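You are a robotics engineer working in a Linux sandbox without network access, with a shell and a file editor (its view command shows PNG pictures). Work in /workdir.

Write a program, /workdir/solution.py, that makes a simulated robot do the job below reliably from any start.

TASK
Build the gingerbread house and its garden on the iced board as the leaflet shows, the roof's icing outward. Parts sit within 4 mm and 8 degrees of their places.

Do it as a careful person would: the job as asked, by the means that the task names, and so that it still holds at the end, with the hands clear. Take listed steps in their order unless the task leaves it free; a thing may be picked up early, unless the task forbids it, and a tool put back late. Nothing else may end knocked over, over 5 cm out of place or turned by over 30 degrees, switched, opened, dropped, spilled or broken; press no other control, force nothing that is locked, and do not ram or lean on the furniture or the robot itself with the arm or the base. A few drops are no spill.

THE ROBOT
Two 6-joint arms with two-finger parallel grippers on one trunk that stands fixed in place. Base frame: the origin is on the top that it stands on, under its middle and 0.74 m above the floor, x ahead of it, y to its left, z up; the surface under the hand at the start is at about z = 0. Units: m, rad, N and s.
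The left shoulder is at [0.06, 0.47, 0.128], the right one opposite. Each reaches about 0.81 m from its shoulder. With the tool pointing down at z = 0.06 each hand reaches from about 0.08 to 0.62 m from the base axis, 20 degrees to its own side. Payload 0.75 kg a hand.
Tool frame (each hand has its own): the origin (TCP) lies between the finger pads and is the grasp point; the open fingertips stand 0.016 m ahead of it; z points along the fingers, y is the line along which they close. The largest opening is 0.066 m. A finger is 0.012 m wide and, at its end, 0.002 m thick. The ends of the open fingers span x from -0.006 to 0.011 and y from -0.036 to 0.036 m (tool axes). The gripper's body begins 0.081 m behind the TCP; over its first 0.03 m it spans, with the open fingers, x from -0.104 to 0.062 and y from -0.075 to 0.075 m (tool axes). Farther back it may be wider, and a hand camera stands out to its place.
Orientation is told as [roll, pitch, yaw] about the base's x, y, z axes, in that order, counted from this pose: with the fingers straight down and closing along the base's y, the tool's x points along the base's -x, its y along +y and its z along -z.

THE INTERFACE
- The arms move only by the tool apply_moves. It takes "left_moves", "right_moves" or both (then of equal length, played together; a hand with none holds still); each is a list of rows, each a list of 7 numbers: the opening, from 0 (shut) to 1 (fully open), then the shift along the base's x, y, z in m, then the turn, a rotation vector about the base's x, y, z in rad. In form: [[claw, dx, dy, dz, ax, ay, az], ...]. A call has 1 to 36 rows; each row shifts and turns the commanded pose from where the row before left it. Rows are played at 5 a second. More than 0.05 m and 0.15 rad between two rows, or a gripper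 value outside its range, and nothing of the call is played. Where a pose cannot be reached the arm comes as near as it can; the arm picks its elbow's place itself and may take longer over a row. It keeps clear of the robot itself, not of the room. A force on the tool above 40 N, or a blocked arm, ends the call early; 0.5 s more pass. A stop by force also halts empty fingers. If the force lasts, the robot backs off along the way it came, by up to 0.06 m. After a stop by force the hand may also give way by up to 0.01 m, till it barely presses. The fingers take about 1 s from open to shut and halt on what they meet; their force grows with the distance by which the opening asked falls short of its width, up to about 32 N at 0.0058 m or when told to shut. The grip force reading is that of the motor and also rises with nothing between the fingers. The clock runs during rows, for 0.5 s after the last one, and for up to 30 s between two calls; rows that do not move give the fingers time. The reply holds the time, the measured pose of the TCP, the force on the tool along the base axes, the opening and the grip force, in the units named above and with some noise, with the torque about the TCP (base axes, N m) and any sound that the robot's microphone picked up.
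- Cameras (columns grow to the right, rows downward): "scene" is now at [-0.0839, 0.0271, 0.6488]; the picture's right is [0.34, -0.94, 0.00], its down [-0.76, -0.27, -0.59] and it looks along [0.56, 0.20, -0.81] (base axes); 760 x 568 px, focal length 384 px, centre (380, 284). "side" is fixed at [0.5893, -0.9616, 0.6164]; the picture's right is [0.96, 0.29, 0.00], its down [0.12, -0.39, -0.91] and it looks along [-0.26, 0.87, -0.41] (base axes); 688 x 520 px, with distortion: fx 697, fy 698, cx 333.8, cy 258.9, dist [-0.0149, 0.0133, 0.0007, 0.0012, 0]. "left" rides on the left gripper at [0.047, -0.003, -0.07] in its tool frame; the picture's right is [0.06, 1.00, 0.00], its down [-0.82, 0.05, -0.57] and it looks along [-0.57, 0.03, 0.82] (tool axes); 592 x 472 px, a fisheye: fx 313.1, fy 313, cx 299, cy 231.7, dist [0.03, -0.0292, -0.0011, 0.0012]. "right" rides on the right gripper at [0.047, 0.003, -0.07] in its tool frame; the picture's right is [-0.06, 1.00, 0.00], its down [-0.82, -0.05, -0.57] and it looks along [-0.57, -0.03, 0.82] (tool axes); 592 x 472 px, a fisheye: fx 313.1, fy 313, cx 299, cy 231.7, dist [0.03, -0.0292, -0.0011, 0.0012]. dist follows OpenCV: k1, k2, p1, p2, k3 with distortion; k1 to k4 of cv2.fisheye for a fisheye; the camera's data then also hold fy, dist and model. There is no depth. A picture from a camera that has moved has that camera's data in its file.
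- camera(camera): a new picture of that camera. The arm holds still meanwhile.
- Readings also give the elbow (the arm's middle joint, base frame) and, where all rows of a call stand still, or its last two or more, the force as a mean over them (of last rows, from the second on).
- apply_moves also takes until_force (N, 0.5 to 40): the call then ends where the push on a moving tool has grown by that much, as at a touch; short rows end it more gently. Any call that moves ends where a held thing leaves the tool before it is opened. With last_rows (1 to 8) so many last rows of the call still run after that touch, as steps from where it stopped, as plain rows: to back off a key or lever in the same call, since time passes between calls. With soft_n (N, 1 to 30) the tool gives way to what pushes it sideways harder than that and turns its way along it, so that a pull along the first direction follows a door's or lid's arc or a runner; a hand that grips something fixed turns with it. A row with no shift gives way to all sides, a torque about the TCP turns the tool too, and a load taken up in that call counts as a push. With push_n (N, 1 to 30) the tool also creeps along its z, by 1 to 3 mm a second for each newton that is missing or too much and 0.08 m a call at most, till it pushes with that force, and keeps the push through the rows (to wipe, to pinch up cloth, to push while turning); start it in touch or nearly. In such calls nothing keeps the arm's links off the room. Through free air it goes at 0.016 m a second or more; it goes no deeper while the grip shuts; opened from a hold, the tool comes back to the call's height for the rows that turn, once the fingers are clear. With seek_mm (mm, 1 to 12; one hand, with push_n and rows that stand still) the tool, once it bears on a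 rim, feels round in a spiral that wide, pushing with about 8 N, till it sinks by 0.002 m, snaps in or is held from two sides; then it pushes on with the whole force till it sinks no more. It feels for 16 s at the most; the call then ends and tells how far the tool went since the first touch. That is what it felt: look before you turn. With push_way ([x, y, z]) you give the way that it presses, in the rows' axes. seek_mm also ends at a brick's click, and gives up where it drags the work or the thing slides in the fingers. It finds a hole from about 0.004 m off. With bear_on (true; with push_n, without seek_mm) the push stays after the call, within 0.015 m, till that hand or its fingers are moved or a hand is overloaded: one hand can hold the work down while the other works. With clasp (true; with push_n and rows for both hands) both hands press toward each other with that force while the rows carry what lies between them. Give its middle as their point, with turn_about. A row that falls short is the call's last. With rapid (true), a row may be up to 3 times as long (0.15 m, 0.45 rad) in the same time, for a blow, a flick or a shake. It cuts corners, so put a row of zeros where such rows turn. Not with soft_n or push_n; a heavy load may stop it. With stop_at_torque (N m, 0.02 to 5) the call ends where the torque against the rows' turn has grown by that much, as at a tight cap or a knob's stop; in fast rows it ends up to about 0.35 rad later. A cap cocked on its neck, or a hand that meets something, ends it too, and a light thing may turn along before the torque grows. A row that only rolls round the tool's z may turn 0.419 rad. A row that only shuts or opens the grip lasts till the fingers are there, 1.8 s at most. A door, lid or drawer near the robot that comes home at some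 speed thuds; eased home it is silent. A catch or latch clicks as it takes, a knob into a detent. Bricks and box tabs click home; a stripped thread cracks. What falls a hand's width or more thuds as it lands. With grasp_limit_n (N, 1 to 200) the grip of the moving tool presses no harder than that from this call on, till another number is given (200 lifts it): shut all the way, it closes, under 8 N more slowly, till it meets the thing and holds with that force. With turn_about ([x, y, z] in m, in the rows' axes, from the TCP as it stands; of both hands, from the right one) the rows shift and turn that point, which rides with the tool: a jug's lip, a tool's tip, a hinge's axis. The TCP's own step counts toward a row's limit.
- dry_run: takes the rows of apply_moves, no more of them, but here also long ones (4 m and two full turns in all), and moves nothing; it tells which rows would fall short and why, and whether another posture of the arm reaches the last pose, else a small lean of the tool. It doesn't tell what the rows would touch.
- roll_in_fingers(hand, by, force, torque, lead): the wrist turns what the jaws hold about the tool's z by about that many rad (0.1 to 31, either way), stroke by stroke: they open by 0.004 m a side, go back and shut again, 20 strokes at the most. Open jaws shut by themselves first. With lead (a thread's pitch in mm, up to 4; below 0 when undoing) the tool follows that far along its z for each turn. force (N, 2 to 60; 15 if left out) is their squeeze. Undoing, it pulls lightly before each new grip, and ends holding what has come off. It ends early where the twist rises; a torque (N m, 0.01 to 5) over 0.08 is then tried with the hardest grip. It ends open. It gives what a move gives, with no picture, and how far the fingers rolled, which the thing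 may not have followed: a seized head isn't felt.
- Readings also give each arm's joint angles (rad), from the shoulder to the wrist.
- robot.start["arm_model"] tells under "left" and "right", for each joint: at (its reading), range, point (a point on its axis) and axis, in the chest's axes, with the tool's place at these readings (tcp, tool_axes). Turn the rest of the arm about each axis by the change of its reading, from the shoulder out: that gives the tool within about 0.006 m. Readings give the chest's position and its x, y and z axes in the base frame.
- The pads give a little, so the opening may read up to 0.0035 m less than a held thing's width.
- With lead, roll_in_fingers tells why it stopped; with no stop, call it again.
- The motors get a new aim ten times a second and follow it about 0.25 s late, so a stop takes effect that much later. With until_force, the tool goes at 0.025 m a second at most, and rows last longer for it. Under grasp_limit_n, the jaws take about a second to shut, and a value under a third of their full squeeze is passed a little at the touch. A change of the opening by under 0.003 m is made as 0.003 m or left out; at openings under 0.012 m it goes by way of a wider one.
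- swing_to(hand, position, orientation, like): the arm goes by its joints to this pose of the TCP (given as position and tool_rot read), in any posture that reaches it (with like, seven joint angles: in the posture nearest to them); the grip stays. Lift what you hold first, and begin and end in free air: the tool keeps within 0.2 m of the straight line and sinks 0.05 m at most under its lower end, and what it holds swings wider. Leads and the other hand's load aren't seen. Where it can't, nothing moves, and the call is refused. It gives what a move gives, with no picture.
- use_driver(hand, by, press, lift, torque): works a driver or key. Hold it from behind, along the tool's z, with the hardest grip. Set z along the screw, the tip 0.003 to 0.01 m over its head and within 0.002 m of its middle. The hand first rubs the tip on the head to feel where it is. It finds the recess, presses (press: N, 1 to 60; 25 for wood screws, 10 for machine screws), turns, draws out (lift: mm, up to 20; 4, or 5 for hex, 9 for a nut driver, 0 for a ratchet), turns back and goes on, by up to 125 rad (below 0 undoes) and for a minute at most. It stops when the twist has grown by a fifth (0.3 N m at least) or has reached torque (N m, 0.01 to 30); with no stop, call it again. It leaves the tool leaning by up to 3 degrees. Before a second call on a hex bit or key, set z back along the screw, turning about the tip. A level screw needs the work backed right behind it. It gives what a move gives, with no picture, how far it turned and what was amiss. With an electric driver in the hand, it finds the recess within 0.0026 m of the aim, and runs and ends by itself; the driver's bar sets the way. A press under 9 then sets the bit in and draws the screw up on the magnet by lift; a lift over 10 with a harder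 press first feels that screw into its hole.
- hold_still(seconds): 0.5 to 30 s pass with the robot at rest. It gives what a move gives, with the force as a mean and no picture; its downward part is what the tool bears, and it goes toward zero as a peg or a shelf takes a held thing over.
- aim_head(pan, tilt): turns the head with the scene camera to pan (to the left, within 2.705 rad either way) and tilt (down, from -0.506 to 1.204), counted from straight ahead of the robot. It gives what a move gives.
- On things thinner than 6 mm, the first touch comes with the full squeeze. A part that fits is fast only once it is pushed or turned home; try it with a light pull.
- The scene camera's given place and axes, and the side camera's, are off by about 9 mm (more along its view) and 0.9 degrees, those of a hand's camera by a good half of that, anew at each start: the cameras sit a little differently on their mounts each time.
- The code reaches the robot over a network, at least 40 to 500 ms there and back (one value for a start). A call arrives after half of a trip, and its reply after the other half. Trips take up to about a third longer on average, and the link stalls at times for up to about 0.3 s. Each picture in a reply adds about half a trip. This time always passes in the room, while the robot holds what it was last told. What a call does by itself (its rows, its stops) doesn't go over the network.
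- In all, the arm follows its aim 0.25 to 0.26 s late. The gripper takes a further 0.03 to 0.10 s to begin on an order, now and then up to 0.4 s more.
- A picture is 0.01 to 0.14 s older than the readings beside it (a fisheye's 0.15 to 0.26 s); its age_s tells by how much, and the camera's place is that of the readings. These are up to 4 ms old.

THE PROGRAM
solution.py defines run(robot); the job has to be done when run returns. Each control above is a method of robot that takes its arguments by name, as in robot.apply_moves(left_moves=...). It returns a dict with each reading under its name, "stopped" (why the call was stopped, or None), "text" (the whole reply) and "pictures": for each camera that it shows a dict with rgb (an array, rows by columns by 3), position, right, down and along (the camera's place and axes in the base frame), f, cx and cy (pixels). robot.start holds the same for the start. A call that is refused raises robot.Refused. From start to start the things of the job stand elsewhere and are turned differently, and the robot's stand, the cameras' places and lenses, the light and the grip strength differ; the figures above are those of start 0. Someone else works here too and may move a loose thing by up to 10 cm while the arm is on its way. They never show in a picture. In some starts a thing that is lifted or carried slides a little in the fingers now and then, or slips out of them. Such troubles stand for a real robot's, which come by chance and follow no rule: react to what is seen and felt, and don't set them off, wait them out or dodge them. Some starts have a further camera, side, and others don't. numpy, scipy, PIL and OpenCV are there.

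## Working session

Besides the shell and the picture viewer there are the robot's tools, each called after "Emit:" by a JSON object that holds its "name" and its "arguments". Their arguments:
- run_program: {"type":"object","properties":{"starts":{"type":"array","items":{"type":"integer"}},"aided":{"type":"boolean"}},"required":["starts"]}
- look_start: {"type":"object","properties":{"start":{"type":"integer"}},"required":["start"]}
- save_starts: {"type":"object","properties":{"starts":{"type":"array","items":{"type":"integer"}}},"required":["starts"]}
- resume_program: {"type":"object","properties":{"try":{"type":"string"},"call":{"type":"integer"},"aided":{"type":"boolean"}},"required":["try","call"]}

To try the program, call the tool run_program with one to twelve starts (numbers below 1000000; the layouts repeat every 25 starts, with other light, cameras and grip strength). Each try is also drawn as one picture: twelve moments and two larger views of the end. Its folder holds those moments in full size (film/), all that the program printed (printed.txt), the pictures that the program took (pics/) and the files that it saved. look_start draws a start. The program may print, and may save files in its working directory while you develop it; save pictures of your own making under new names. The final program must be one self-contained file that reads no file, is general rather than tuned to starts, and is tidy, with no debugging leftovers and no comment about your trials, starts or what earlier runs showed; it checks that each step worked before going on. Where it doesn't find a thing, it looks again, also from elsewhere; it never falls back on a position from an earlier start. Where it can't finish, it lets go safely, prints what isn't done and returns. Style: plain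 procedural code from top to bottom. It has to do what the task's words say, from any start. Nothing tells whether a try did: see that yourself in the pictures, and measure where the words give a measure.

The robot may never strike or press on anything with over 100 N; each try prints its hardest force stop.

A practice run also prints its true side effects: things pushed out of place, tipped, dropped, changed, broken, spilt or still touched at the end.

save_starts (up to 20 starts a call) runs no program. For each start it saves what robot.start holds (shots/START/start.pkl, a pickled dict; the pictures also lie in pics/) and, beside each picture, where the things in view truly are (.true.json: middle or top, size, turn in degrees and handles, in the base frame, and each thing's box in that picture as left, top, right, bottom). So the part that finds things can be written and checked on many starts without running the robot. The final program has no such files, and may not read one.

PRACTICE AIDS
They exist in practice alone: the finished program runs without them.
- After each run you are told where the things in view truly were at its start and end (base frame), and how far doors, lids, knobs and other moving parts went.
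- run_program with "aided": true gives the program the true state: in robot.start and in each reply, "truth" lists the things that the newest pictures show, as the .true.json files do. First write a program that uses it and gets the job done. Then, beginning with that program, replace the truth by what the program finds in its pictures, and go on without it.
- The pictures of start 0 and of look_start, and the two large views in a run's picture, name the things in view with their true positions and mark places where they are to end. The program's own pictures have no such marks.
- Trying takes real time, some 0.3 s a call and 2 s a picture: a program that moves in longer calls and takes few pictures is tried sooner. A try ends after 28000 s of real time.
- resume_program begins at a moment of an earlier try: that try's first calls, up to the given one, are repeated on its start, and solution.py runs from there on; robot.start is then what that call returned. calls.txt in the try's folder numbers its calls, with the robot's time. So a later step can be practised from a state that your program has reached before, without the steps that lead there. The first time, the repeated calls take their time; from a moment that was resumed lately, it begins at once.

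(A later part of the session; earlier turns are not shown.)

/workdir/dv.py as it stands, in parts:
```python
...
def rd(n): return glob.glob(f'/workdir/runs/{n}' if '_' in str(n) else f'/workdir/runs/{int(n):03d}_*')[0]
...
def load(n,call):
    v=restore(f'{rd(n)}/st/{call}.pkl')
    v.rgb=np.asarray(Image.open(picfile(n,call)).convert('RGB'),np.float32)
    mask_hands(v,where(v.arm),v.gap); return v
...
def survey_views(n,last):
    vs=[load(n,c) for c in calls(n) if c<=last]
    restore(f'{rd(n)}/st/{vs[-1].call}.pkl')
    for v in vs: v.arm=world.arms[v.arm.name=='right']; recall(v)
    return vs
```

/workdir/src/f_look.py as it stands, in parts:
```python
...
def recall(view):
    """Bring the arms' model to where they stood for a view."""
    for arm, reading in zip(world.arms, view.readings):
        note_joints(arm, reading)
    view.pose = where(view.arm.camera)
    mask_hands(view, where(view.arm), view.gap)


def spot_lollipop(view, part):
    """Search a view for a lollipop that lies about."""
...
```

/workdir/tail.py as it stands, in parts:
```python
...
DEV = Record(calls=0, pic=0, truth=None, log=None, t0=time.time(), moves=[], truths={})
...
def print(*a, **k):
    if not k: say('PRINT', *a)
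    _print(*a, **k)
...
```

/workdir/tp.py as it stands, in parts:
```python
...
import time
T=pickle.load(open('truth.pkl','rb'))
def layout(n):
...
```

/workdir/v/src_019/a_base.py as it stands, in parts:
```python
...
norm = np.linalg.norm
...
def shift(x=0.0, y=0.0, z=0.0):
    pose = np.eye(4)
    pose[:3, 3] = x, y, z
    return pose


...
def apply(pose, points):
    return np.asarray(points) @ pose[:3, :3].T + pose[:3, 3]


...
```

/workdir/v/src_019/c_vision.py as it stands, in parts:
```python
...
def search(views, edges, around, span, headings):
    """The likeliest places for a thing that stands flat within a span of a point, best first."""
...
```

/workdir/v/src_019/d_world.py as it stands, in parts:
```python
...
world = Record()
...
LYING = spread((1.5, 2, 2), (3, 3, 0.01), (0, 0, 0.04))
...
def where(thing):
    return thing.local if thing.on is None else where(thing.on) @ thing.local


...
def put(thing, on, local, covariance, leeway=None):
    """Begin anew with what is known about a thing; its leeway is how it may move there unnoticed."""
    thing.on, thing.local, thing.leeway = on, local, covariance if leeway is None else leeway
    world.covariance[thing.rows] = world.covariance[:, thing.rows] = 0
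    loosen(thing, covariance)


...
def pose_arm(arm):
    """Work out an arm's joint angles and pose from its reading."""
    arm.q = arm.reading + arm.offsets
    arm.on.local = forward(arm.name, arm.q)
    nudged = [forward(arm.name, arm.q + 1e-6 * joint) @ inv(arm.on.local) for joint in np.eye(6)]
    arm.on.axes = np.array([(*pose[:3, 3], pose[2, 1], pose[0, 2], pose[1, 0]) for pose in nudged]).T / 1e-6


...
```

```bash
cd /workdir && ./lg 022_start3002 560 680 170; cat sv.py
```

```text
[560] glide r* err [0.3 0 1.1 0.1 -0.1 -0.2] F [0.8, 2.1, 3.8]
[561] glide r* err [-0.1 0.8 0.2 0.2 0.1 0.1] F [-0.5, -2.2, 5.3]
[562] sight 562l board ok 79/0.98s1 [0.1 0 0 0 0 0 ] 
[562] sight 562l yellow lollipop ok 28/1.00s3 [2.4 -1.4 0.8 -1.2 -2 -0.1] eye31,-13,13
[562] INSERT yellow lollipop True [2.2 -0.5 1 -1.1 -2 0 ]
[564] glide r err [0 -0.5 3.7 0.1 -0.5 -0.1] F [-0.7, 0.1, -6.8]
[565] sight 565r board NO 43/0.68s-1 43/0.68s-1 43/0.68s-1 43/0.68s-1 
[565] sight 565r yellow lollipop ok 40/0.83s2 [0.1 1.4 -0.5 -0.1 -0.8 -0.1] eye4,0,16
[566] sight 566l board ok 75/0.93s1 [0.1 0 0 0 0 0 ] 
[566] sight 566l yellow lollipop ok 53/0.87s10 [0.4 -0.6 1.2 -0.4 0.1 0 ] eye31,-13,13
[566] RESULT yellow lollipop [0.3 -0.8 0.7] 0.8 true (array([0.2, -1.3, 1 ]), 0)
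[566] === CK 566 take red lollipop right grip [-3 0 57 127.3 0 127.3] cost 1.7 t 2271
[567] travel right [207.5 -95.3 78 ] err [0.7 0.6 -2.9 -0.1 -0.1 0 ] cpu 0.1
[568] sight 568r red lollipop ok 38/0.95s0 [-0.3 0.2 0 0 0 0 ] eye-14,-3,0
[570] travel right [171.2 -100.9 50.9] err [-0.5 1.1 -0.2 0.1 0.1 -0.4] cpu 0.0
[571] sight 571r red lollipop ok 31/0.70s5 33/0.75s4 32/0.73s5 35/0.80s5 [-0.5 1.2 -1.8 0 0.3 0.1] eye-11,0,10
[572] glide r err [-0.1 0 -2 -0.2 0 0.1] F [0.1, 3.4, 4.3]
[573] glide r err [-0.4 0.1 0.5 0.1 -0.1 0.2] F [0.8, 3.0, 4.3]
[574] glide r err [0.3 0.2 0.1 -0.2 -0.2 -0.3] F [0.1, 1.5, 4.3]
[575] sight 575r red lollipop ok 29/0.72s1 30/0.71s2 28/0.67s3 31/0.65s2 [0 0 -0.1 0.1 0.5 0 ] eye-8,0,10
[576] closed 0.0194 32.8
[577] === CK 577 hand_over red lollipop grip [0 0 57 0 180 0] t 2318
[578] travel right [241.4 -47.6 289.2] err [0.7 0.1 0.5 -0.3 0.1 0.6] cpu 0.1
[579] travel left [299.3 -16.9 266.5] err [-12.3 2.5 4.3 -0.8 0.9 -1.1] cpu 0.1
[580] sight 580l red lollipop NO 6/0.17s-1 7/0.19s-1 7/0.19s-1 7/0.19s-1 eye5,-10,11
[581] travel left [243.9 9 321.6] err [-1.2 0.4 1.4 -0.5 0.2 -0.5] cpu 0.1
[582] sight 582l red lollipop NO 25/0.60s-1 17/0.53s-1 17/0.53s-1 19/0.59s-1 eye-2,0,19
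[583] travel left [295.1 19 347.8] err [0.8 0 -1.8 0.7 0.4 -0.1] cpu 0.0
[584] sight 584l red lollipop NO 7/0.21s-1 7/0.21s-1 7/0.21s-1 7/0.21s-1 eye0,-15,16
[585] travel left [251 64.6 337.5] err [1.4 -0.3 1.6 0 0.3 0.2] cpu 0.0
[586] sight 586l red lollipop NO 11/0.28s-1 11/0.28s-1 11/0.28s-1 11/0.28s-1 eye10,0,23
[587] travel left [215.4 30.2 371.1] err [1 -0.9 -1 0.4 0.3 -0.3] cpu 0.0
[588] sight 588l red lollipop NO 19/0.50s-1 18/0.47s-1 20/0.53s-1 19/0.50s-1 eye0,1,25
[588] PRINT red lollipop: it can't be seen in the hand
[588] === CK 588 hand_over red lollipop grip [0 0 57 180 0 0] t 2423
[589] travel left [300.1 300 269.1] err [-0.1 0 0.9 0.5 0 0.2] cpu 0.0
[590] travel right [288.5 42.5 254.8] err [-0.1 -0.8 -1 0.2 0.3 -0.7] cpu 0.1
[591] travel left [311.6 118.2 292.7] err [0.3 -0.2 -0.2 -0.5 0.4 -0.2] cpu 0.0
[592] sight 592l red lollipop NO 18/0.51s-1 20/0.54s-1 20/0.54s-1 18/0.51s-1 eye5,0,21
[593] travel left [353 90.3 238.9] err [1.8 -0.9 1.3 0.2 0.4 0.8] cpu 0.0
[594] sight 594l red lollipop NO 13/0.32s-1 9/0.24s-1 10/0.26s-1 11/0.28s-1 eye3,-15,8
[596] travel left [242.9 52.9 278.8] err [3.3 -3.2 1.8 0.5 0.9 0 ] cpu 0.1
[597] sight 597l red lollipop NO 6/0.18s-1 6/0.18s-1 6/0.18s-1 6/0.18s-1 eye2,10,14
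[599] travel left [287.4 85.4 319.4] err [-3.1 -1.3 -1.1 0.2 -0.1 -0.6] cpu 0.1
[600] sight 600l red lollipop NO 16/0.40s-1 21/0.60s29 19/0.61s-1 22/0.61s29 eye-7,1,20
[601] travel left [394.4 138 298.7] err [-0.5 -0.4 1.5 0.7 -0.4 0.3] cpu 0.0
[602] sight 602l red lollipop NO 2/0.06s-1 2/0.06s-1 2/0.06s-1 2/0.06s-1 eye2,-19,17
[602] PRINT red lollipop: it can't be seen in the hand
[602] === CK 602 hand_over red lollipop grip [0 0 57 0 180 0] t 2526
[603] travel right [281 26.9 262.5] err [0.5 -0.3 0.3 0 -0.3 0.2] cpu 0.0
[604] travel left [302 88.9 258.7] err [-0.4 1.1 1.6 -0.4 0.1 -0.4] cpu 0.0
[605] sight 605l red lollipop NO 9/0.26s-1 9/0.26s-1 9/0.26s-1 9/0.26s-1 eye2,-9,15
[606] travel left [265.8 63.5 299.9] err [0.3 -1.2 -0.5 -0.1 0.2 -0.1] cpu 0.0
[607] sight 607l red lollipop NO 15/0.35s-1 18/0.44s-1 19/0.45s-1 18/0.42s-1 eye5,0,18
[608] travel left [290.4 135.8 304.4] err [-2.6 0.7 -1.1 0 -0.4 -0.1] cpu 0.0
[609] sight 609l red lollipop NO 11/0.32s-1 11/0.32s-1 13/0.45s-1 13/0.48s-1 eye7,-4,22
[610] travel left [372.6 91.5 276.4] err [1.9 -2.5 -0.5 -0.2 -0.1 0.7] cpu 0.0
[611] sight 611l red lollipop NO 2/0.06s-1 2/0.06s-1 2/0.06s-1 2/0.06s-1 eye2,-17,13
[612] travel left [393.4 137.7 299.6] err [-0.1 1.2 0.6 -0.1 0.9 0.1] cpu 0.0
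[613] sight 613l red lollipop NO 4/0.11s-1 4/0.11s-1 4/0.11s-1 2/0.06s-1 eye0,-23,13
[613] PRINT red lollipop: it can't be seen in the hand
[613] === CK 613 hand_over red lollipop grip [0 0 57 0 180 0] t 2600
[614] travel right [283.3 7 241.2] err [1.4 0.7 -0.8 0.3 0.3 -0.2] cpu 0.0
[615] travel left [369.6 65.3 260.7] err [-1.1 -0.2 1.4 0 -0.5 0.1] cpu 0.0
[616] sight 616l red lollipop NO 6/0.17s-1 6/0.17s-1 6/0.17s-1 6/0.17s-1 eye0,-17,12
[618] travel left [278.9 33.3 309.1] err [3.2 11.1 1 -1 0.6 -1.6] cpu 0.1
[619] sight 619l red lollipop NO 17/0.59s-1 19/0.61s-1 13/0.57s-1 12/0.55s-1 eye-2,-1,20
[620] travel left [244.9 63.4 266.1] err [-1.2 -10 -1.9 1.2 0 0 ] cpu 0.0
[621] sight 621l red lollipop NO 7/0.23s-1 7/0.24s-1 7/0.23s-1 7/0.24s-1 eye7,5,17
[622] travel left [293 76.2 341.6] err [-3.1 -2.1 1.7 0.2 0.2 0.2] cpu 0.0
[623] sight 623l red lollipop NO 15/0.62s-1 18/0.58s-1 17/0.57s-1 16/0.52s-1 eye-5,0,25
[624] travel left [311.3 74.8 294.8] err [-0.6 0.4 1.5 -0.1 -0.4 -0.3] cpu 0.0
[625] sight 625l red lollipop NO 17/0.49s-1 16/0.47s-1 17/0.47s-1 17/0.49s-1 eye0,-2,22
[625] PRINT red lollipop: it can't be seen in the hand
[625] === CK 625 hand_over red lollipop grip [0 0 57 0 180 0] t 2665
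[626] travel right [329.1 -17.5 232.3] err [-3 0.7 1.6 -0.4 -0.5 0.6] cpu 0.1
[628] travel left [378.9 24.7 227.6] err [3.2 3.3 -0.3 0.2 0.8 0.9] cpu 0.1
[629] sight 629l red lollipop NO 1/0.03s-1 1/0.03s-1 1/0.03s-1 1/0.03s-1 eye-4,-13,10
[631] travel left [254.9 12.6 277.9] err [-2.2 -0.3 0.7 -0.6 0.1 -1.4] cpu 0.2
[632] sight 632l red lollipop NO 3/0.09s-1 3/0.09s-1 3/0.11s-1 3/0.08s-1 eye-2,14,15
[633] travel left [298.3 19.9 255 ] err [0.6 -1 1.5 -0.5 1 0.8] cpu 0.0
[634] sight 634l red lollipop NO 6/0.21s-1 7/0.24s-1 6/0.21s-1 5/0.19s-1 eye6,3,16
[635] travel left [325 75.1 259.6] err [-3 1.2 -2.1 -0.1 -0.7 0.1] cpu 0.0
[636] sight 636l red lollipop NO 16/0.43s-1 15/0.41s-1 15/0.41s-1 15/0.41s-1 eye5,1,22
[637] travel left [336.9 51.7 306.4] err [1 -2.9 0.9 0.6 0.8 0.2] cpu 0.0
[638] sight 638l red lollipop NO 15/0.48s-1 14/0.41s-1 16/0.50s-1 15/0.48s-1 eye-3,1,24
[638] PRINT red lollipop: it can't be seen in the hand
[638] === CK 638 lay_aside red lollipop t 2752
[639] travel right [112 -153.3 86.3] err [-0.1 2.1 -3.7 -0.2 0.1 -0.2] cpu 0.3
[640] glide r* err [-2.1 0.9 0.2 0.2 0.1 0.2] F [0.4, 2.2, 4.5]
[642] glide r err [-0.1 -1.9 0.6 0 -0.1 0.5] F [-4.3, -10.2, 0.1]
[643] sight 643r red lollipop NO 3/0.04s-1 3/0.04s-1 2/0.03s-1 1/0.01s-1 eye-11,0,10
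[643] === INSPECT
[644] travel right [300 -297.9 269 ] err [0 2.1 1 -0.2 0.3 0 ] cpu 0.1
[645] travel left [205.6 83 141 ] err [3.1 1.4 2.2 0.1 -0.2 0.3] cpu 0.1
[646] sight 646l board ok 162/0.95s1 [-0.9 -0.1 0.5 0 0.1 0.1] 
[646] sight 646l yellow lollipop ok 55/0.92s3 [0.3 0.1 0 0.2 -0.2 0 ] eye9,3,19
[646] sight 646l side wall NO 7/0.78s-1 6/0.67s-1 6/0.67s-1 5/0.56s-1 eye-16,-8,19
[646] sight 646l door gable NO 61/0.65s40 58/0.62s44 58/0.62s44 58/0.62s44 eye3,-11,19
[646] sight 646l window gable NO 0/0.00s-1 0/0.00s-1 0/0.00s-1 0/0.00s-1 eye-3,20,19
[646] sight 646l roof panel NO 0/0.00s-1 0/0.00s-1 0/0.00s-1 0/0.00s-1 eye-16,-6,10
[646] sight 646l candy stick NO 0/0.00s-1 0/0.00s-1 0/0.00s-1 0/0.00s-1 eye3,5,22
[646] sight 646l lower tree half NO 0/0.00s-1 0/0.00s-1 0/0.00s-1 0/0.00s-1 eye-14,15,19
[646] sight 646l lower tree half ok 41/0.95s3 [0 -0.2 0.7 0 0.2 0.1] eye-6,-14,20
[646] sight 646l pointed tree half NO 0/0.00s-1 0/0.00s-1 0/0.00s-1 0/0.00s-1 eye15,14,19
[646] sight 646l pointed tree half ok 43/0.98s2 [-0.2 -0.3 0.4 -0.1 0.3 -0.1] eye-14,6,19
[646] sight 646l gingerbread man NO 9/0.69s-1 13/0.93s-1 12/0.92s-1 11/0.79s-1 eye9,-5,19
[646] sight 646l fence ok 64/0.94s6 [0 -1 -0.1 -0.9 0.1 0.1] eye1,5,19
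[647] travel left [183.8 189.7 135.9] err [-1 -0.7 -1.2 0.2 -0.1 -0.1] cpu 0.0
[648] sight 648l board ok 216/0.96s3 [-0.1 -0.4 -0.3 0.1 0.1 -0.1] 
[648] sight 648l gingerbread man ok 56/0.89s4 [-0.2 0.2 0 0.1 -0.1 -0.3] eye1,-7,20
[648] sight 648l side wall NO 9/0.90s-1 9/1.00s-1 9/1.00s-1 9/1.00s-1 eye-18,8,20
[648] sight 648l door gable NO 100/0.66s36 99/0.66s42 99/0.66s42 101/0.67s42 eye-3,-13,19
[648] sight 648l window gable NO 0/0.00s-1 0/0.00s-1 0/0.00s-1 0/0.00s-1 eye4,22,19
[648] sight 648l roof panel NO 0/0.00s-1 0/0.00s-1 0/0.00s-1 0/0.00s-1 eye18,-7,11
[648] sight 648l candy stick NO 8/1.00s-1 8/1.00s-1 8/1.00s-1 8/1.00s-1 eye-4,6,24
[648] sight 648l lower tree half ok 51/0.80s3 53/0.83s4 [0.1 0.2 0.8 0.1 -0.2 -0.1] eye-6,17,20
[648] sight 648l pointed tree half ok 40/0.95s1 [0.1 0 -0.3 0.1 0.4 0.1] eye17,6,19
[649] travel left [236.3 195 293.9] err [2.3 -0.2 -1.5 -0.2 0.3 -0.1] cpu 0.0
[650] sight 650l board NO 79/0.57s-1 79/0.57s-1 79/0.57s-1 79/0.57s-1 
[650] sight 650l candy stick ok 48/0.72s2 62/0.60s2 64/0.62s2 66/0.56s2 [1.1 -0.3 0.2 -0.1 -0.1 0.1] eye-8,20,19
[651] travel left [386.8 310.8 167.6] err [-3.9 3.2 -2.8 -0.1 -0.6 -0.3] cpu 0.1
[652] sight 652l board NO 108/0.45s-1 108/0.45s-1 108/0.45s-1 108/0.45s-1 
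[652] sight 652l candy stick ok 61/0.86s4 [0.7 2 -1 -0.3 0.2 0.3] eye-22,6,-2
[653] travel left [352.1 271.6 225.9] err [-0.8 -1.5 -0.3 -0.2 -0.1 -0.2] cpu 0.0
[654] sight 654l board ok 108/0.60s1 108/0.60s1 108/0.60s1 108/0.60s1 [0.2 -0.2 0.7 -0.1 0 0.1] 
[654] sight 654l candy stick ok 73/0.74s8 [0.1 1.1 -0.4 -0.1 0.1 0 ] eye-17,12,4
[654] sight 654l side wall NO 6/0.75s-1 7/0.78s-1 7/0.78s-1 6/0.75s-1 eye1,13,26
[654] sight 654l side wall NO 0/0.00s-1 0/0.00s-1 0/0.00s-1 0/0.00s-1 eye1,22,26
[654] sight 654l door gable NO 0/0.00s-1 0/0.00s-1 0/0.00s-1 0/0.00s-1 eye-17,6,26
[654] sight 654l roof panel ok 39/0.95s11 [-0.1 -0.1 1.3 -0.1 -0.2 0 ] eye-1,-21,5
[655] travel left [309.3 234.5 304.6] err [0.7 0.2 1.5 0.6 0.7 0.3] cpu 0.0
[656] sight 656l board NO 119/0.59s-1 119/0.59s-1 119/0.59s-1 119/0.59s-1 
[656] sight 656l roof panel ok 79/0.77s15 88/0.82s45 88/0.82s45 88/0.82s45 [1.6 -1.4 -0.1 0.1 -0.3 0 ] eye-4,-9,32
[657] travel left [376.2 172.4 205.6] err [1.2 1.4 -1.2 0.7 -0.1 0.2] cpu 0.1
[658] sight 658l board ok 133/0.65s1 133/0.65s1 133/0.65s1 133/0.65s1 [0.6 1 -0.1 0.1 -0.1 0.1] 
[658] sight 658l roof panel ok 67/0.94s28 69/0.97s35 69/0.97s35 70/0.97s49 [0.7 -0.2 -0.6 2.7 -0.1 0.5] eye10,-10,17
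[658] sight 658l side wall ok 21/0.95s39 21/0.88s22 21/0.88s22 21/0.84s23 [0 0.3 -0.5 1.9 -0.4 -1.5] eye10,-5,27
[658] sight 658l door gable NO 0/0.00s-1 12/1.00s-1 12/1.00s-1 12/1.00s-1 eye1,14,26
[658] sight 658l window gable ok 33/0.94s11 [-1 0.5 0.8 0.3 0 -0.2] eye-1,-5,27
[659] travel left [230.8 153.3 231.6] err [0.6 -0.8 0.1 0 0.3 0 ] cpu 0.1
[660] sight 660l board NO 153/0.58s-1 153/0.58s-1 153/0.58s-1 154/0.58s-1 
[660] sight 660l door gable ok 47/0.61s7 63/0.62s8 42/0.53s-1 43/0.60s-1 [3.4 1.5 0.1 0.2 -0.2 -0.1] eye1,-10,28
[661] travel left [199.2 168.5 281.1] err [0.1 0.6 -2.4 -0.5 -0.3 -0.3] cpu 0.0
[662] sight 662l board NO 161/0.55s-1 160/0.54s-1 160/0.54s-1 160/0.54s-1 
[662] sight 662l door gable ok 73/0.76s2 75/0.77s3 75/0.77s3 73/0.76s3 [1.6 0.9 0.3 0.2 -0.1 -0.3] eye-4,-9,34
[663] travel left [213.7 164.9 177.2] err [-1.7 -2 2.6 0.2 -0.3 0 ] cpu 0.0
[664] sight 664l board ok 116/0.68s6 116/0.68s6 116/0.68s6 116/0.68s6 [-1.8 0.6 0.1 0.2 0.1 -0.1] 
[664] sight 664l door gable ok 32/0.65s17 67/0.74s51 64/0.71s59 65/0.72s60 [2.4 1.3 0 0.1 -0.1 0 ] eye-1,-5,25
[664] sight 664l side wall ok 26/0.84s3 [0.1 0 0.1 0.2 -0.2 0 ] eye-10,5,26
[664] RESULT side wall [0.1 0.4 0.1] 2.5 true (array([2.3, -0.6, 0 ]), 2)
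[664] RESULT side wall [-1.2 -0.8 0 ] 0.7 true (array([2.3, -0.5, 0 ]), 2)
[664] RESULT door gable [2.1 -0.5 0.5] 0.3 true (array([1.9, -1 , 0.5]), 0)
[664] RESULT window gable [1.3 1 0.3] 0.4 true (array([1.8, 0 , 0.5]), 0)
[664] RESULT roof panel [0.9 0.3 0.3] 0.4 true (array([1.7, -0.7, 0.4]), 45)
[664] RESULT roof panel [2.7 1.9 1.6] 3.2 true (array([3.9, 1.6, 1.4]), 42)
[664] RESULT candy stick [2.2 -0.7 -0.9] 0.2 true (array([2.3, -1 , -1 ]), 23)
[664] RESULT lower tree half [0.3 -0.3 0.1] 0.5 true (array([1.2, -0.9, 0 ]), 0)
[664] RESULT lower tree half [0.8 0 0.4] 0.8 true (array([0.2, -0.1, 0 ]), 0)
[664] RESULT pointed tree half [0.4 -0.3 0 ] 0.5 true (array([1.2, -0.9, 0 ]), 0)
[664] RESULT pointed tree half [-0.5 -1.1 0.8] 1.6 true (array([-0.8, -1.1, 0 ]), 0)
[664] RESULT gingerbread man [0.9 0.6 0.3] 0.4 true (array([1.2, 0.6, 0.2]), 0)
[664] RESULT fence [1.1 0.5 -0.2] 1.6 true (array([1.2, 0.4, 0.5]), 0)
[664] RESULT yellow lollipop [0 -0.9 0.7] 0.9 true (array([0.3, -1.2, 1 ]), 0)
[664] RESULT red lollipop LOST [435.8 -96.6 -17 ] 49.1 true (array([497.5, -119.9, -33 ]), 86)
[665] travel right [260.2 -183.4 232.6] err [1.3 -1.8 -1.3 0.2 -0.6 -0.2] cpu 0.0
[666] spot 666 red lollipop True 57/1.00 [100.4 -216.5 12.5]
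[666] === CK 666 take red lollipop left grip [0 0 57 0 135 0] cost 2.1 t 2895
[667] travel right [299.7 -298.4 271.2] err [0.3 1.6 -1.2 0 0.3 0 ] cpu 0.0
[669] travel left [128.3 -183 62 ] err [-2.3 3 -0.6 -0.8 0.6 0.2] cpu 0.3
[670] sight 670l red lollipop ok 56/0.85s5 [4.7 1.9 1.2 0.9 -0.9 0 ] eye-10,1,14
[672] travel left [109.3 -165.7 34.9] err [-0.2 -2 0.6 0.4 0.2 0.2] cpu 0.1
[673] sight 673l red lollipop ok 67/0.91s4 [0.9 -1.6 1.5 -0.1 0 -0.1] eye-11,0,10
[674] glide l err [0.7 0.1 0 -0.2 -0.2 -0.2] F [-1.8, 13.8, 1.5]
[675] glide l err [1.7 -0.9 -0.1 0.1 0 -0.1] F [-2.3, 15.4, 1.4]
[676] glide l err [-0.5 0.7 -0.1 -0.1 -0.1 -0.2] F [3.6, -17.5, -5.6]
[677] sight 677l red lollipop ok 68/0.92s2 [0.1 -0.4 0.2 0 0.2 0 ] eye-9,0,8
[678] closed 0.0202 32.9
[679] === CK 679 set_down red lollipop left q [-0.3 -0.1 2.5 -0.8 1.2 2.3] t 2943
# sv.py run k cols call[:thing[,thing]][@size] ...   overlays of fits, cropped around the first thing
from dv import *
n=sys.argv[1]; cols=int(sys.argv[2]); ims=[]
for a in sys.argv[3:]:
    a,_,size=a.partition('@'); c,_,names=a.partition(':'); v=load(n,int(c)); fs=[]
    things=[(load_of(world.arms[0]) or load_of(world.arms[1])) if x=='h' else world.board if x=='b' else world.tray if x=='t' else world.rack if x=='r' else world.parts[int(x)] for x in names.split(',') if x]
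    for t in things:
        DEV.fits=[]; sight(v,t); fs.append(max(DEV.fits,key=lambda e:e.count*e.share))
    if size:
        m=pixels(v,apply(where(things[0]),things[0].shape.surface)); m=(m.min(0)+m.max(0))/2; r=int(size)/2; m=np.clip(m,r,(592-r,472-r))
        crop=(m[0]-r,m[1]-r,m[0]+r,m[1]+r); ims.append(draw(v,fs,400/int(size),crop))
    else: ims.append(draw(v,fs,1))
tile(ims,cols)
```

```bash
cd /workdir && python3 sv.py 022_start3002 4 580:h@300 582:h@300 584:h@300 586:h@300 592:h@300 594:h@300 597:h@300 600:h@300 >/dev/null
```

```text
(no output)
```

View /workdir/v/a.png

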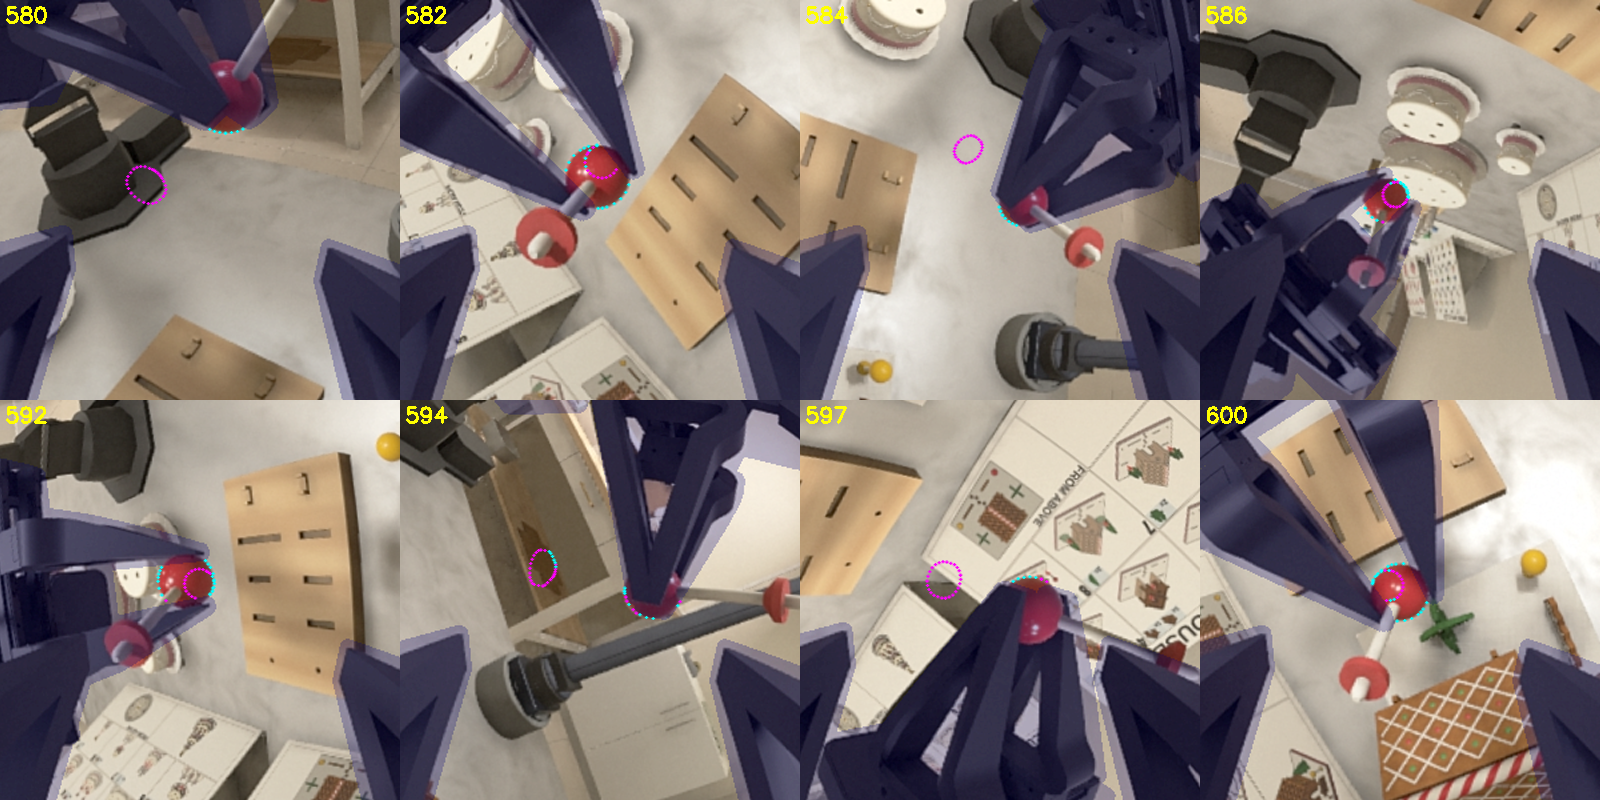

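```bash
cd /workdir && grep -n "red lollipop" runs/022_start3002/log.txt | head -20 | cut -c1-170; grep -n "red lollipop" runs/022_start115/log.txt | head -24 | cut -c1-170;  python3 sv.py 022_start3002 3 568:14 571:14 575:14 >/dev/null
```

```text
149:[43]   spot 42 red lollipop True 56/0.79 [186.3 -90.2   9.4]
150:[43]   sight 39r red lollipop ok 28/1.00s1 [ 1.3 -2.4 -0.1  0.  -0.1  0.2] eye32,7,4
151:[43]   sight 37r red lollipop ok 44/1.00s1 [ 0.2 -0.5 -0.3  0.  -0.1  0. ] eye30,-4,-4
152:[43]   sight 35r red lollipop ok 44/1.00s0 [-0.2 -0.6 -0.4 -0.  -0.1  0.1] eye31,-18,16
153:[43]   sight 32r red lollipop ok 42/1.00s0 [-0.3  0.6  0.8 -0.   0.1 -0.1] eye29,17,-9
154:[43]   sight 30r red lollipop ok 24/1.00s0 [ 0.  -0.5 -0.4 -0.  -0.1  0. ] eye33,-12,9
155:[43]   sight 26l red lollipop NO 0/0.00s-1 0/0.00s-1 0/0.00s-1 0/0.00s-1 eye30,23,-37
156:[43]   sight 23l red lollipop ok 38/1.00s1 [ 1.7 -1.9 -0.7  0.1  0.   0.2] eye29,26,-30
157:[43]   sight 20l red lollipop NO 15/0.79s-1 15/0.83s-1 15/0.83s-1 15/0.83s-1 eye29,44,-36
158:[43]   sight 17l red lollipop NO 0/0.00s-1 0/0.00s-1 0/0.00s-1 0/0.00s-1 eye28,17,-6
159:[43]   sight 14l red lollipop NO 0/0.00s-1 0/0.00s-1 0/0.00s-1 0/0.00s-1 eye35,27,-51
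160:[43]   sight 12l red lollipop ok 44/1.00s1 [-0.9  1.  -1.9  0.  -0.2 -0.1] eye38,18,-9
161:[43]   sight 10r red lollipop ok 36/1.00s0 [-0.1 -0.2 -0.4 -0.  -0.   0. ] eye38,-18,1
162:[43]   sight 8l red lollipop NO 0/0.00s-1 0/0.00s-1 0/0.00s-1 0/0.00s-1 eye32,31,-36
163:[43]   sight 6l red lollipop NO 0/0.00s-1 0/0.00s-1 0/0.00s-1 0/0.00s-1 eye32,18,-22
820:[566] === CK 566 take red lollipop right grip [ -3.    0.   57.  127.3   0.  127.3] cost 1.7 t 2271
822:[568]   sight 568r red lollipop ok 38/0.95s0 [-0.3  0.2  0.  -0.  -0.   0. ] eye-14,-3,0
824:[571]   sight 571r red lollipop ok 31/0.70s5 33/0.75s4 32/0.73s5 35/0.80s5 [-0.5  1.2 -1.8 -0.   0.3  0.1] eye-11,0,10
828:[575]   sight 575r red lollipop ok 29/0.72s1 30/0.71s2 28/0.67s3 31/0.65s2 [-0.  -0.  -0.1  0.1  0.5 -0. ] eye-8,0,10
830:[577] === CK 577 hand_over red lollipop grip [  0.   0.  57.   0. 180.   0.] t 2318
148:[38]   spot 37 red lollipop True 51/0.71 [190.3 -57.5   8.6]
149:[38]   sight 35r red lollipop ok 40/1.00s0 [ 0.2  0.3 -0.2 -0.  -0.  -0. ] eye25,-32,-21
150:[38]   sight 33r red lollipop NO 0/0.00s-1 0/0.00s-1 0/0.00s-1 0/0.00s-1 eye30,12,10
151:[38]   sight 31r red lollipop ok 40/1.00s1 [ 1.3  0.7  1.   0.   0.1 -0.1] eye31,-23,-19
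152:[38]   sight 28r red lollipop ok 36/1.00s0 [-0.4  0.7 -0.1 -0.   0.1 -0.1] eye38,13,0
153:[38]   sight 26r red lollipop ok 38/1.00s0 [ 0.6  0.5 -0.9 -0.1 -0.  -0.1] eye30,-27,-1
154:[38]   sight 23l red lollipop NO 0/0.00s-1 0/0.00s-1 0/0.00s-1 0/0.00s-1 eye31,27,6
155:[38]   sight 21l red lollipop NO 0/0.00s-1 0/0.00s-1 0/0.00s-1 0/0.00s-1 eye31,36,13
156:[38]   sight 19l red lollipop NO 0/0.00s-1 0/0.00s-1 0/0.00s-1 0/0.00s-1 eye28,55,4
157:[38]   sight 17l red lollipop ok 39/1.00s0 [ 0.9 -1.  -1.1  0.1 -0.1  0.1] eye25,40,-17
158:[38]   sight 15l red lollipop NO 0/0.00s-1 0/0.00s-1 0/0.00s-1 0/0.00s-1 eye32,28,9
159:[38]   sight 12l red lollipop NO 0/0.00s-1 0/0.00s-1 0/0.00s-1 0/0.00s-1 eye30,4,13
160:[38]   sight 10r red lollipop ok 42/1.00s0 [-0.1 -0.9  0.4  0.1  0.   0.1] eye39,-12,-10
161:[38]   sight 8l red lollipop NO 0/0.00s-1 0/0.00s-1 0/0.00s-1 0/0.00s-1 eye32,47,3
162:[38]   sight 6l red lollipop NO 12/0.71s-1 13/0.72s-1 12/0.71s-1 11/0.69s-1 eye32,29,3
901:[623] === CK 623 take red lollipop right grip [ -3.    0.   57.  127.3   0.  127.3] cost 1.7 t 2383
903:[625]   sight 625r red lollipop ok 41/1.00s0 [ 0.1 -0.3 -0.2  0.   0.  -0. ] eye-18,-2,0
905:[628]   sight 628r red lollipop ok 39/0.89s1 [ 0.8 -0.2  0.5  0.  -0.1 -0. ] eye-11,0,10
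910:[633]   sight 633r red lollipop ok 32/0.80s2 31/0.78s2 31/0.78s2 30/0.75s3 [ 0.4  0.3 -0.4 -0.   0.2  0. ] eye-8,0,10
912:[635] === CK 635 hand_over red lollipop grip [  0.   0.  57. 180.   0.   0.] t 2428
915:[638]   sight 638l red lollipop NO 13/0.38s-1 10/0.29s-1 12/0.36s-1 12/0.35s-1 eye5,-6,16
917:[640]   sight 640l red lollipop NO 13/0.32s-1 14/0.34s-1 14/0.34s-1 20/0.57s-1 eye7,1,25
919:[642]   sight 642l red lollipop NO 18/0.53s-1 17/0.47s-1 18/0.50s-1 19/0.53s-1 eye0,0,28
921:[644]   sight 644l red lollipop NO 5/0.16s-1 5/0.16s-1 5/0.16s-1 6/0.19s-1 eye5,-9,20
```

View /workdir/v/a.png

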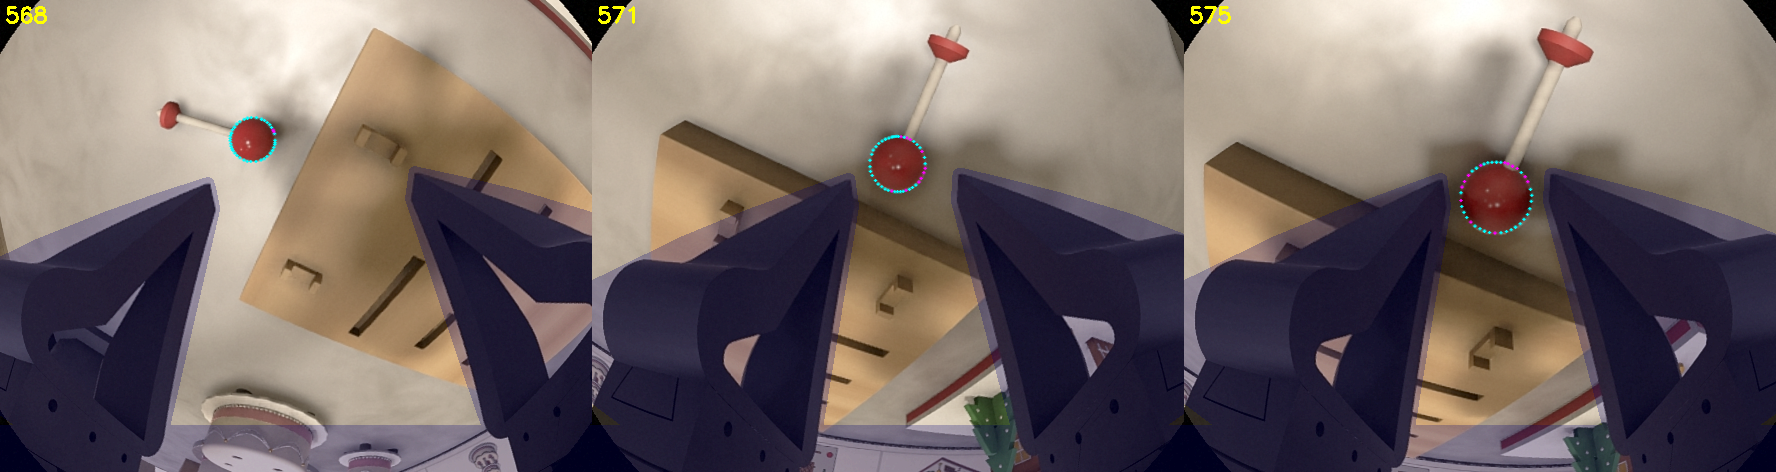

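```bash
cd /workdir && grep -h " spot " runs/019_*/log.txt runs/022_*/log.txt | cut -c1-120
```

```text
[43]   spot 20 yellow lollipop True 66/0.94 [466.1 121.8  10.2]
[43]   spot 42 red lollipop True 58/0.83 [466.2 209.6   9.1]
[40]   spot 33 yellow lollipop True 52/0.85 [435.   43.5  10.1]
[40]   spot 36 red lollipop True 55/0.80 [ 458.7 -186.3    9. ]
[44]   spot 36 yellow lollipop True 52/0.70 [155.3  53.5   9.7]
[44]   spot 43 red lollipop True 61/0.85 [485.1 276.9   8.2]
[487] PRINT red lollipop: there is no free spot to lay it on
[42]   spot 13 yellow lollipop True 68/0.92 [ 513.2 -205.4    8.7]
[42]   spot 36 red lollipop True 61/0.95 [492.9 -74.4   9.2]
[41]   spot 17 yellow lollipop True 63/0.84 [471.3  45.9   8.6]
[41]   spot 40 red lollipop True 51/0.81 [402.8 116.5  11.8]
[41]   spot 38 yellow lollipop True 57/1.00 [ 159.5 -113.3   12.3]
[41]   spot 31 red lollipop True 53/0.78 [458.1 218.2   7.6]
[588]   spot 588 red lollipop True 56/1.00 [485.6 162.6  13.3]
[45]   spot 42 yellow lollipop True 48/0.83 [481.  -99.2   9.7]
[45]   spot 42 red lollipop True 56/0.88 [85.3 12.1  7.4]
[41]   spot 40 yellow lollipop True 61/0.86 [263.5  28.4  10.3]
[41]   spot 30 red lollipop True 58/0.81 [462.7  86.3   8.5]
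[41]   spot 34 yellow lollipop True 45/0.80 [ 493.9 -135.8   10.9]
[41]   spot 40 red lollipop True 52/0.95 [380.7  76.2  10.8]
[671]   spot 671 yellow lollipop True 61/0.82 [325.9 271.2   9.4]
[38]   spot 35 yellow lollipop True 54/0.75 [ 385.2 -254.8    9.1]
[38]   spot 37 red lollipop True 51/0.71 [190.3 -57.5   8.6]
[737]   spot 737 red lollipop True 69/0.93 [544.7 299.2  10.6]
[43]   spot 39 yellow lollipop True 63/0.88 [ 185.1 -245.3   11.2]
[43]   spot 42 red lollipop True 47/0.84 [455.3  45.4  11.9]
[42]   spot 40 red lollipop True 58/0.81 [454.  122.9   9.1]
[45]   spot 45 yellow lollipop True 61/0.95 [ 465.8 -108.1   10.1]
[43]   spot 42 yellow lollipop True 54/0.96 [423.9 -24.7  14. ]
[43]   spot 42 red lollipop True 56/0.79 [186.3 -90.2   9.4]
[65]   spot 65 yellow lollipop True 57/0.97 [118.  165.6  11.8]
[666]   spot 666 red lollipop True 57/1.00 [ 100.4 -216.5   12.5]
[41]   spot 40 yellow lollipop True 56/0.98 [408.9  -9.7  12.6]
[41]   spot 40 red lollipop True 70/0.97 [312.1 264.3  12.4]
[42]   spot 38 yellow lollipop True 58/0.83 [403.5  -1.5   9.4]
[42]   spot 40 red lollipop True 60/0.88 [182.2 162.7   7.5]
[41]   spot 30 yellow lollipop True 55/0.92 [149.1   3.8  12.9]
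[41]   spot 30 red lollipop True 45/0.78 [427.2 126.7   9.6]
[594]   spot 594 yellow lollipop True 56/1.00 [147.9   1.4  12.1]
[635]   spot 635 red lollipop True 66/0.93 [425.  124.2  10.1]
[639]   spot 639 red lollipop True 62/0.89 [425.1 124.9  10.2]
[44]   spot 38 red lollipop True 52/0.98 [ 482.  -122.3   10.8]
[47]   spot 47 yellow lollipop True 31/0.84 [136.8 -26.9  10.1]
[41]   spot 32 yellow lollipop True 43/0.63 [ 397.8 -198.3    9.2]
[41]   spot 40 red lollipop True 66/0.97 [187.7  56.5  10.3]
[39]   spot 35 yellow lollipop True 69/0.93 [ 395.2 -169.9   10.2]
[39]   spot 35 red lollipop True 61/0.86 [ 447.8 -192.1    9.5]
[46]   spot 39 yellow lollipop True 56/0.98 [324.1  68.5  13.7]
[46]   spot 43 red lollipop True 57/0.84 [397.7  15.3   7.5]
```

```bash
cd /workdir && cat ed.py && cat > tl2.py <<'E'
# lollipop spotting on survey views: every view, every colour
from dv import *
import re
T=pickle.load(open('truth.pkl','rb'))
for r in sys.argv[1:]:
    log=open(rd(r)+'/log.txt').read()
    last=int(re.search(r'\[(\d+)\]   spot',log).group(1))
    n=int(r.split('start')[1])%25
    vs=survey_views(r,last); DEV.log=open('/dev/null','w'); out=[]
    truth=[x for x in T[n] if x['name']=='lollipop']
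    for part in world.parts[-2:]:
        s=''
        for v in vs[::-1]:
            recall(v); put(part,None,shift(.3,0,-1),LYING); cov=world.covariance.copy(); keep=[(t,None if t.local is None else t.local.copy()) for t in world.things]; offs=[a.offsets.copy() for a in world.arms]
            DEV.fits=[]
            if spot_lollipop(v,part):
                m=apply(where(part),(0,0,.034)); d=min(norm(m[:2]-x['centre'][:2]) for x in truth)
                f=max(DEV.fits,key=lambda e:e.count*e.share)
                s+=f' {"" if d<.012 else "BAD%d:"%(d*1000)}{f.share*100:.0f}'
            else: s+=' -'
            for t,l in keep: t.local=l
            for a,o in zip(world.arms,offs): a.offsets=o; pose_arm(a)
            world.covariance=cov
        out.append(s)
    print(r,' |'.join(out),flush=True)
E
R=$(ls runs | grep -E "^(019|022)_"); (OMP_NUM_THREADS=1 python3 tl2.py $(echo "$R" | head -10) > v/1.txt 2>&1 & OMP_NUM_THREADS=1 python3 tl2.py $(echo "$R" | tail -10) > v/2.txt 2>&1; wait); cat v/1.txt v/2.txt
```

```text
def sub(f,*pairs):
    p='/workdir/'+(f if '.' in f else 'src/'+[x for x in __import__('os').listdir('/workdir/src') if x.startswith(f+'_')][0]); s=open(p).read()
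    for a,b in zip(pairs[::2],pairs[1::2]):
        if isinstance(a,tuple):
            i=s.index(a[0]); j=s.index(a[1],i+1) if a[1] else len(s); s=s[:i]+b+s[j:]
        else:
            assert s.count(a)==1,(f,s.count(a),a); s=s.replace(a,b)
    open(p,'w').write(s)
019_start29  - - - - - - - - 94 - - 94 - - 92 | 83 - 92 85 - - - - 93 92 - - - - 100
019_start30  - - 85 - 93 - - - - - - - - - - | - 80 - - - - - - - - - - 96 - -
019_start31  - - - 70 100 76 - - - - - 97 69 - - | 85 - - - - - - 91 97 - 96 87 - 100 88
019_start35  - - - - - - - - - - - 92 - - - | - - 95 - - 100 - - - - - 92 96 - -
019_start37  - - - - - - - - - 84 - - - - - | 81 - 84 - 64 - - - - 81 - - - - -
019_start39  - 100 - 95 - 82 - - - - - - - - - | - - - - 78 - - 89 - - 90 85 - 91 78
019_start43  - 81 80 - - - - - - - - - 86 - - | - 88 97 - 100 - - 92 - - - - - - -
019_start45  86 - 86 - - 75 - - - - - - 70 - - | - - - - 81 - - - - - 86 - - - -
022_start1000  - - - 81 - 67 - - - - - - 84 - - | 95 82 - 89 93 92 - 100 88 95 - - 85 - -
022_start115  - 76 - 83 - 76 - - - - - - - - - | BAD39:71 88 - BAD40:66 100 94 - - - - - - 90 - 82
022_start2001  - 88 - 94 - 95 - - - - - - 98 - - | 84 - 80 BAD20:62 74 - - 75 - 76 - 71 BAD22:62 - -
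022_start216  - - - - - - - - - - - - - - - | 81 81 85 - 85 78 - - - 88 90 98 - - -
022_start3002  96 - - - - 71 - - - 88 - - 72 - - | BAD40:79 - BAD41:77 98 97 100 - 100 - - - 97 100 - -
022_start31017  98 92 100 - 93 - - - - - - 82 - - - | 97 - 89 - BAD25:84 BAD38:74 - 61 - - BAD13:64 BAD17:87 BAD25:81 - -
022_start40003  - 83 - 77 90 78 - 86 - 87 - 91 - - - | 87 - - 82 100 - - 93 - 98 - 90 - - 93
022_start507  - - - - 92 - - - - - - - - - - | - - - - 78 - - - - - - - - - 82
022_start60008  - - - - - - - - - - - - - - - | - - 98 85 - 85 - 98 - - - - 95 - -
022_start709  - - - BAD12:63 - 67 - - - - - - - - - | 99 88 98 - - - - 100 90 - - 93 84 - 91
022_start811  - 93 - 87 - - - - - 80 - - 97 - - | - 86 - 93 - - - - - - - - 100 - -
022_start900013  - - 98 - 100 - - 97 92 - - - 74 - 92 | - 85 88 86 96 88 - 98 98 - - 82 86 - -
```

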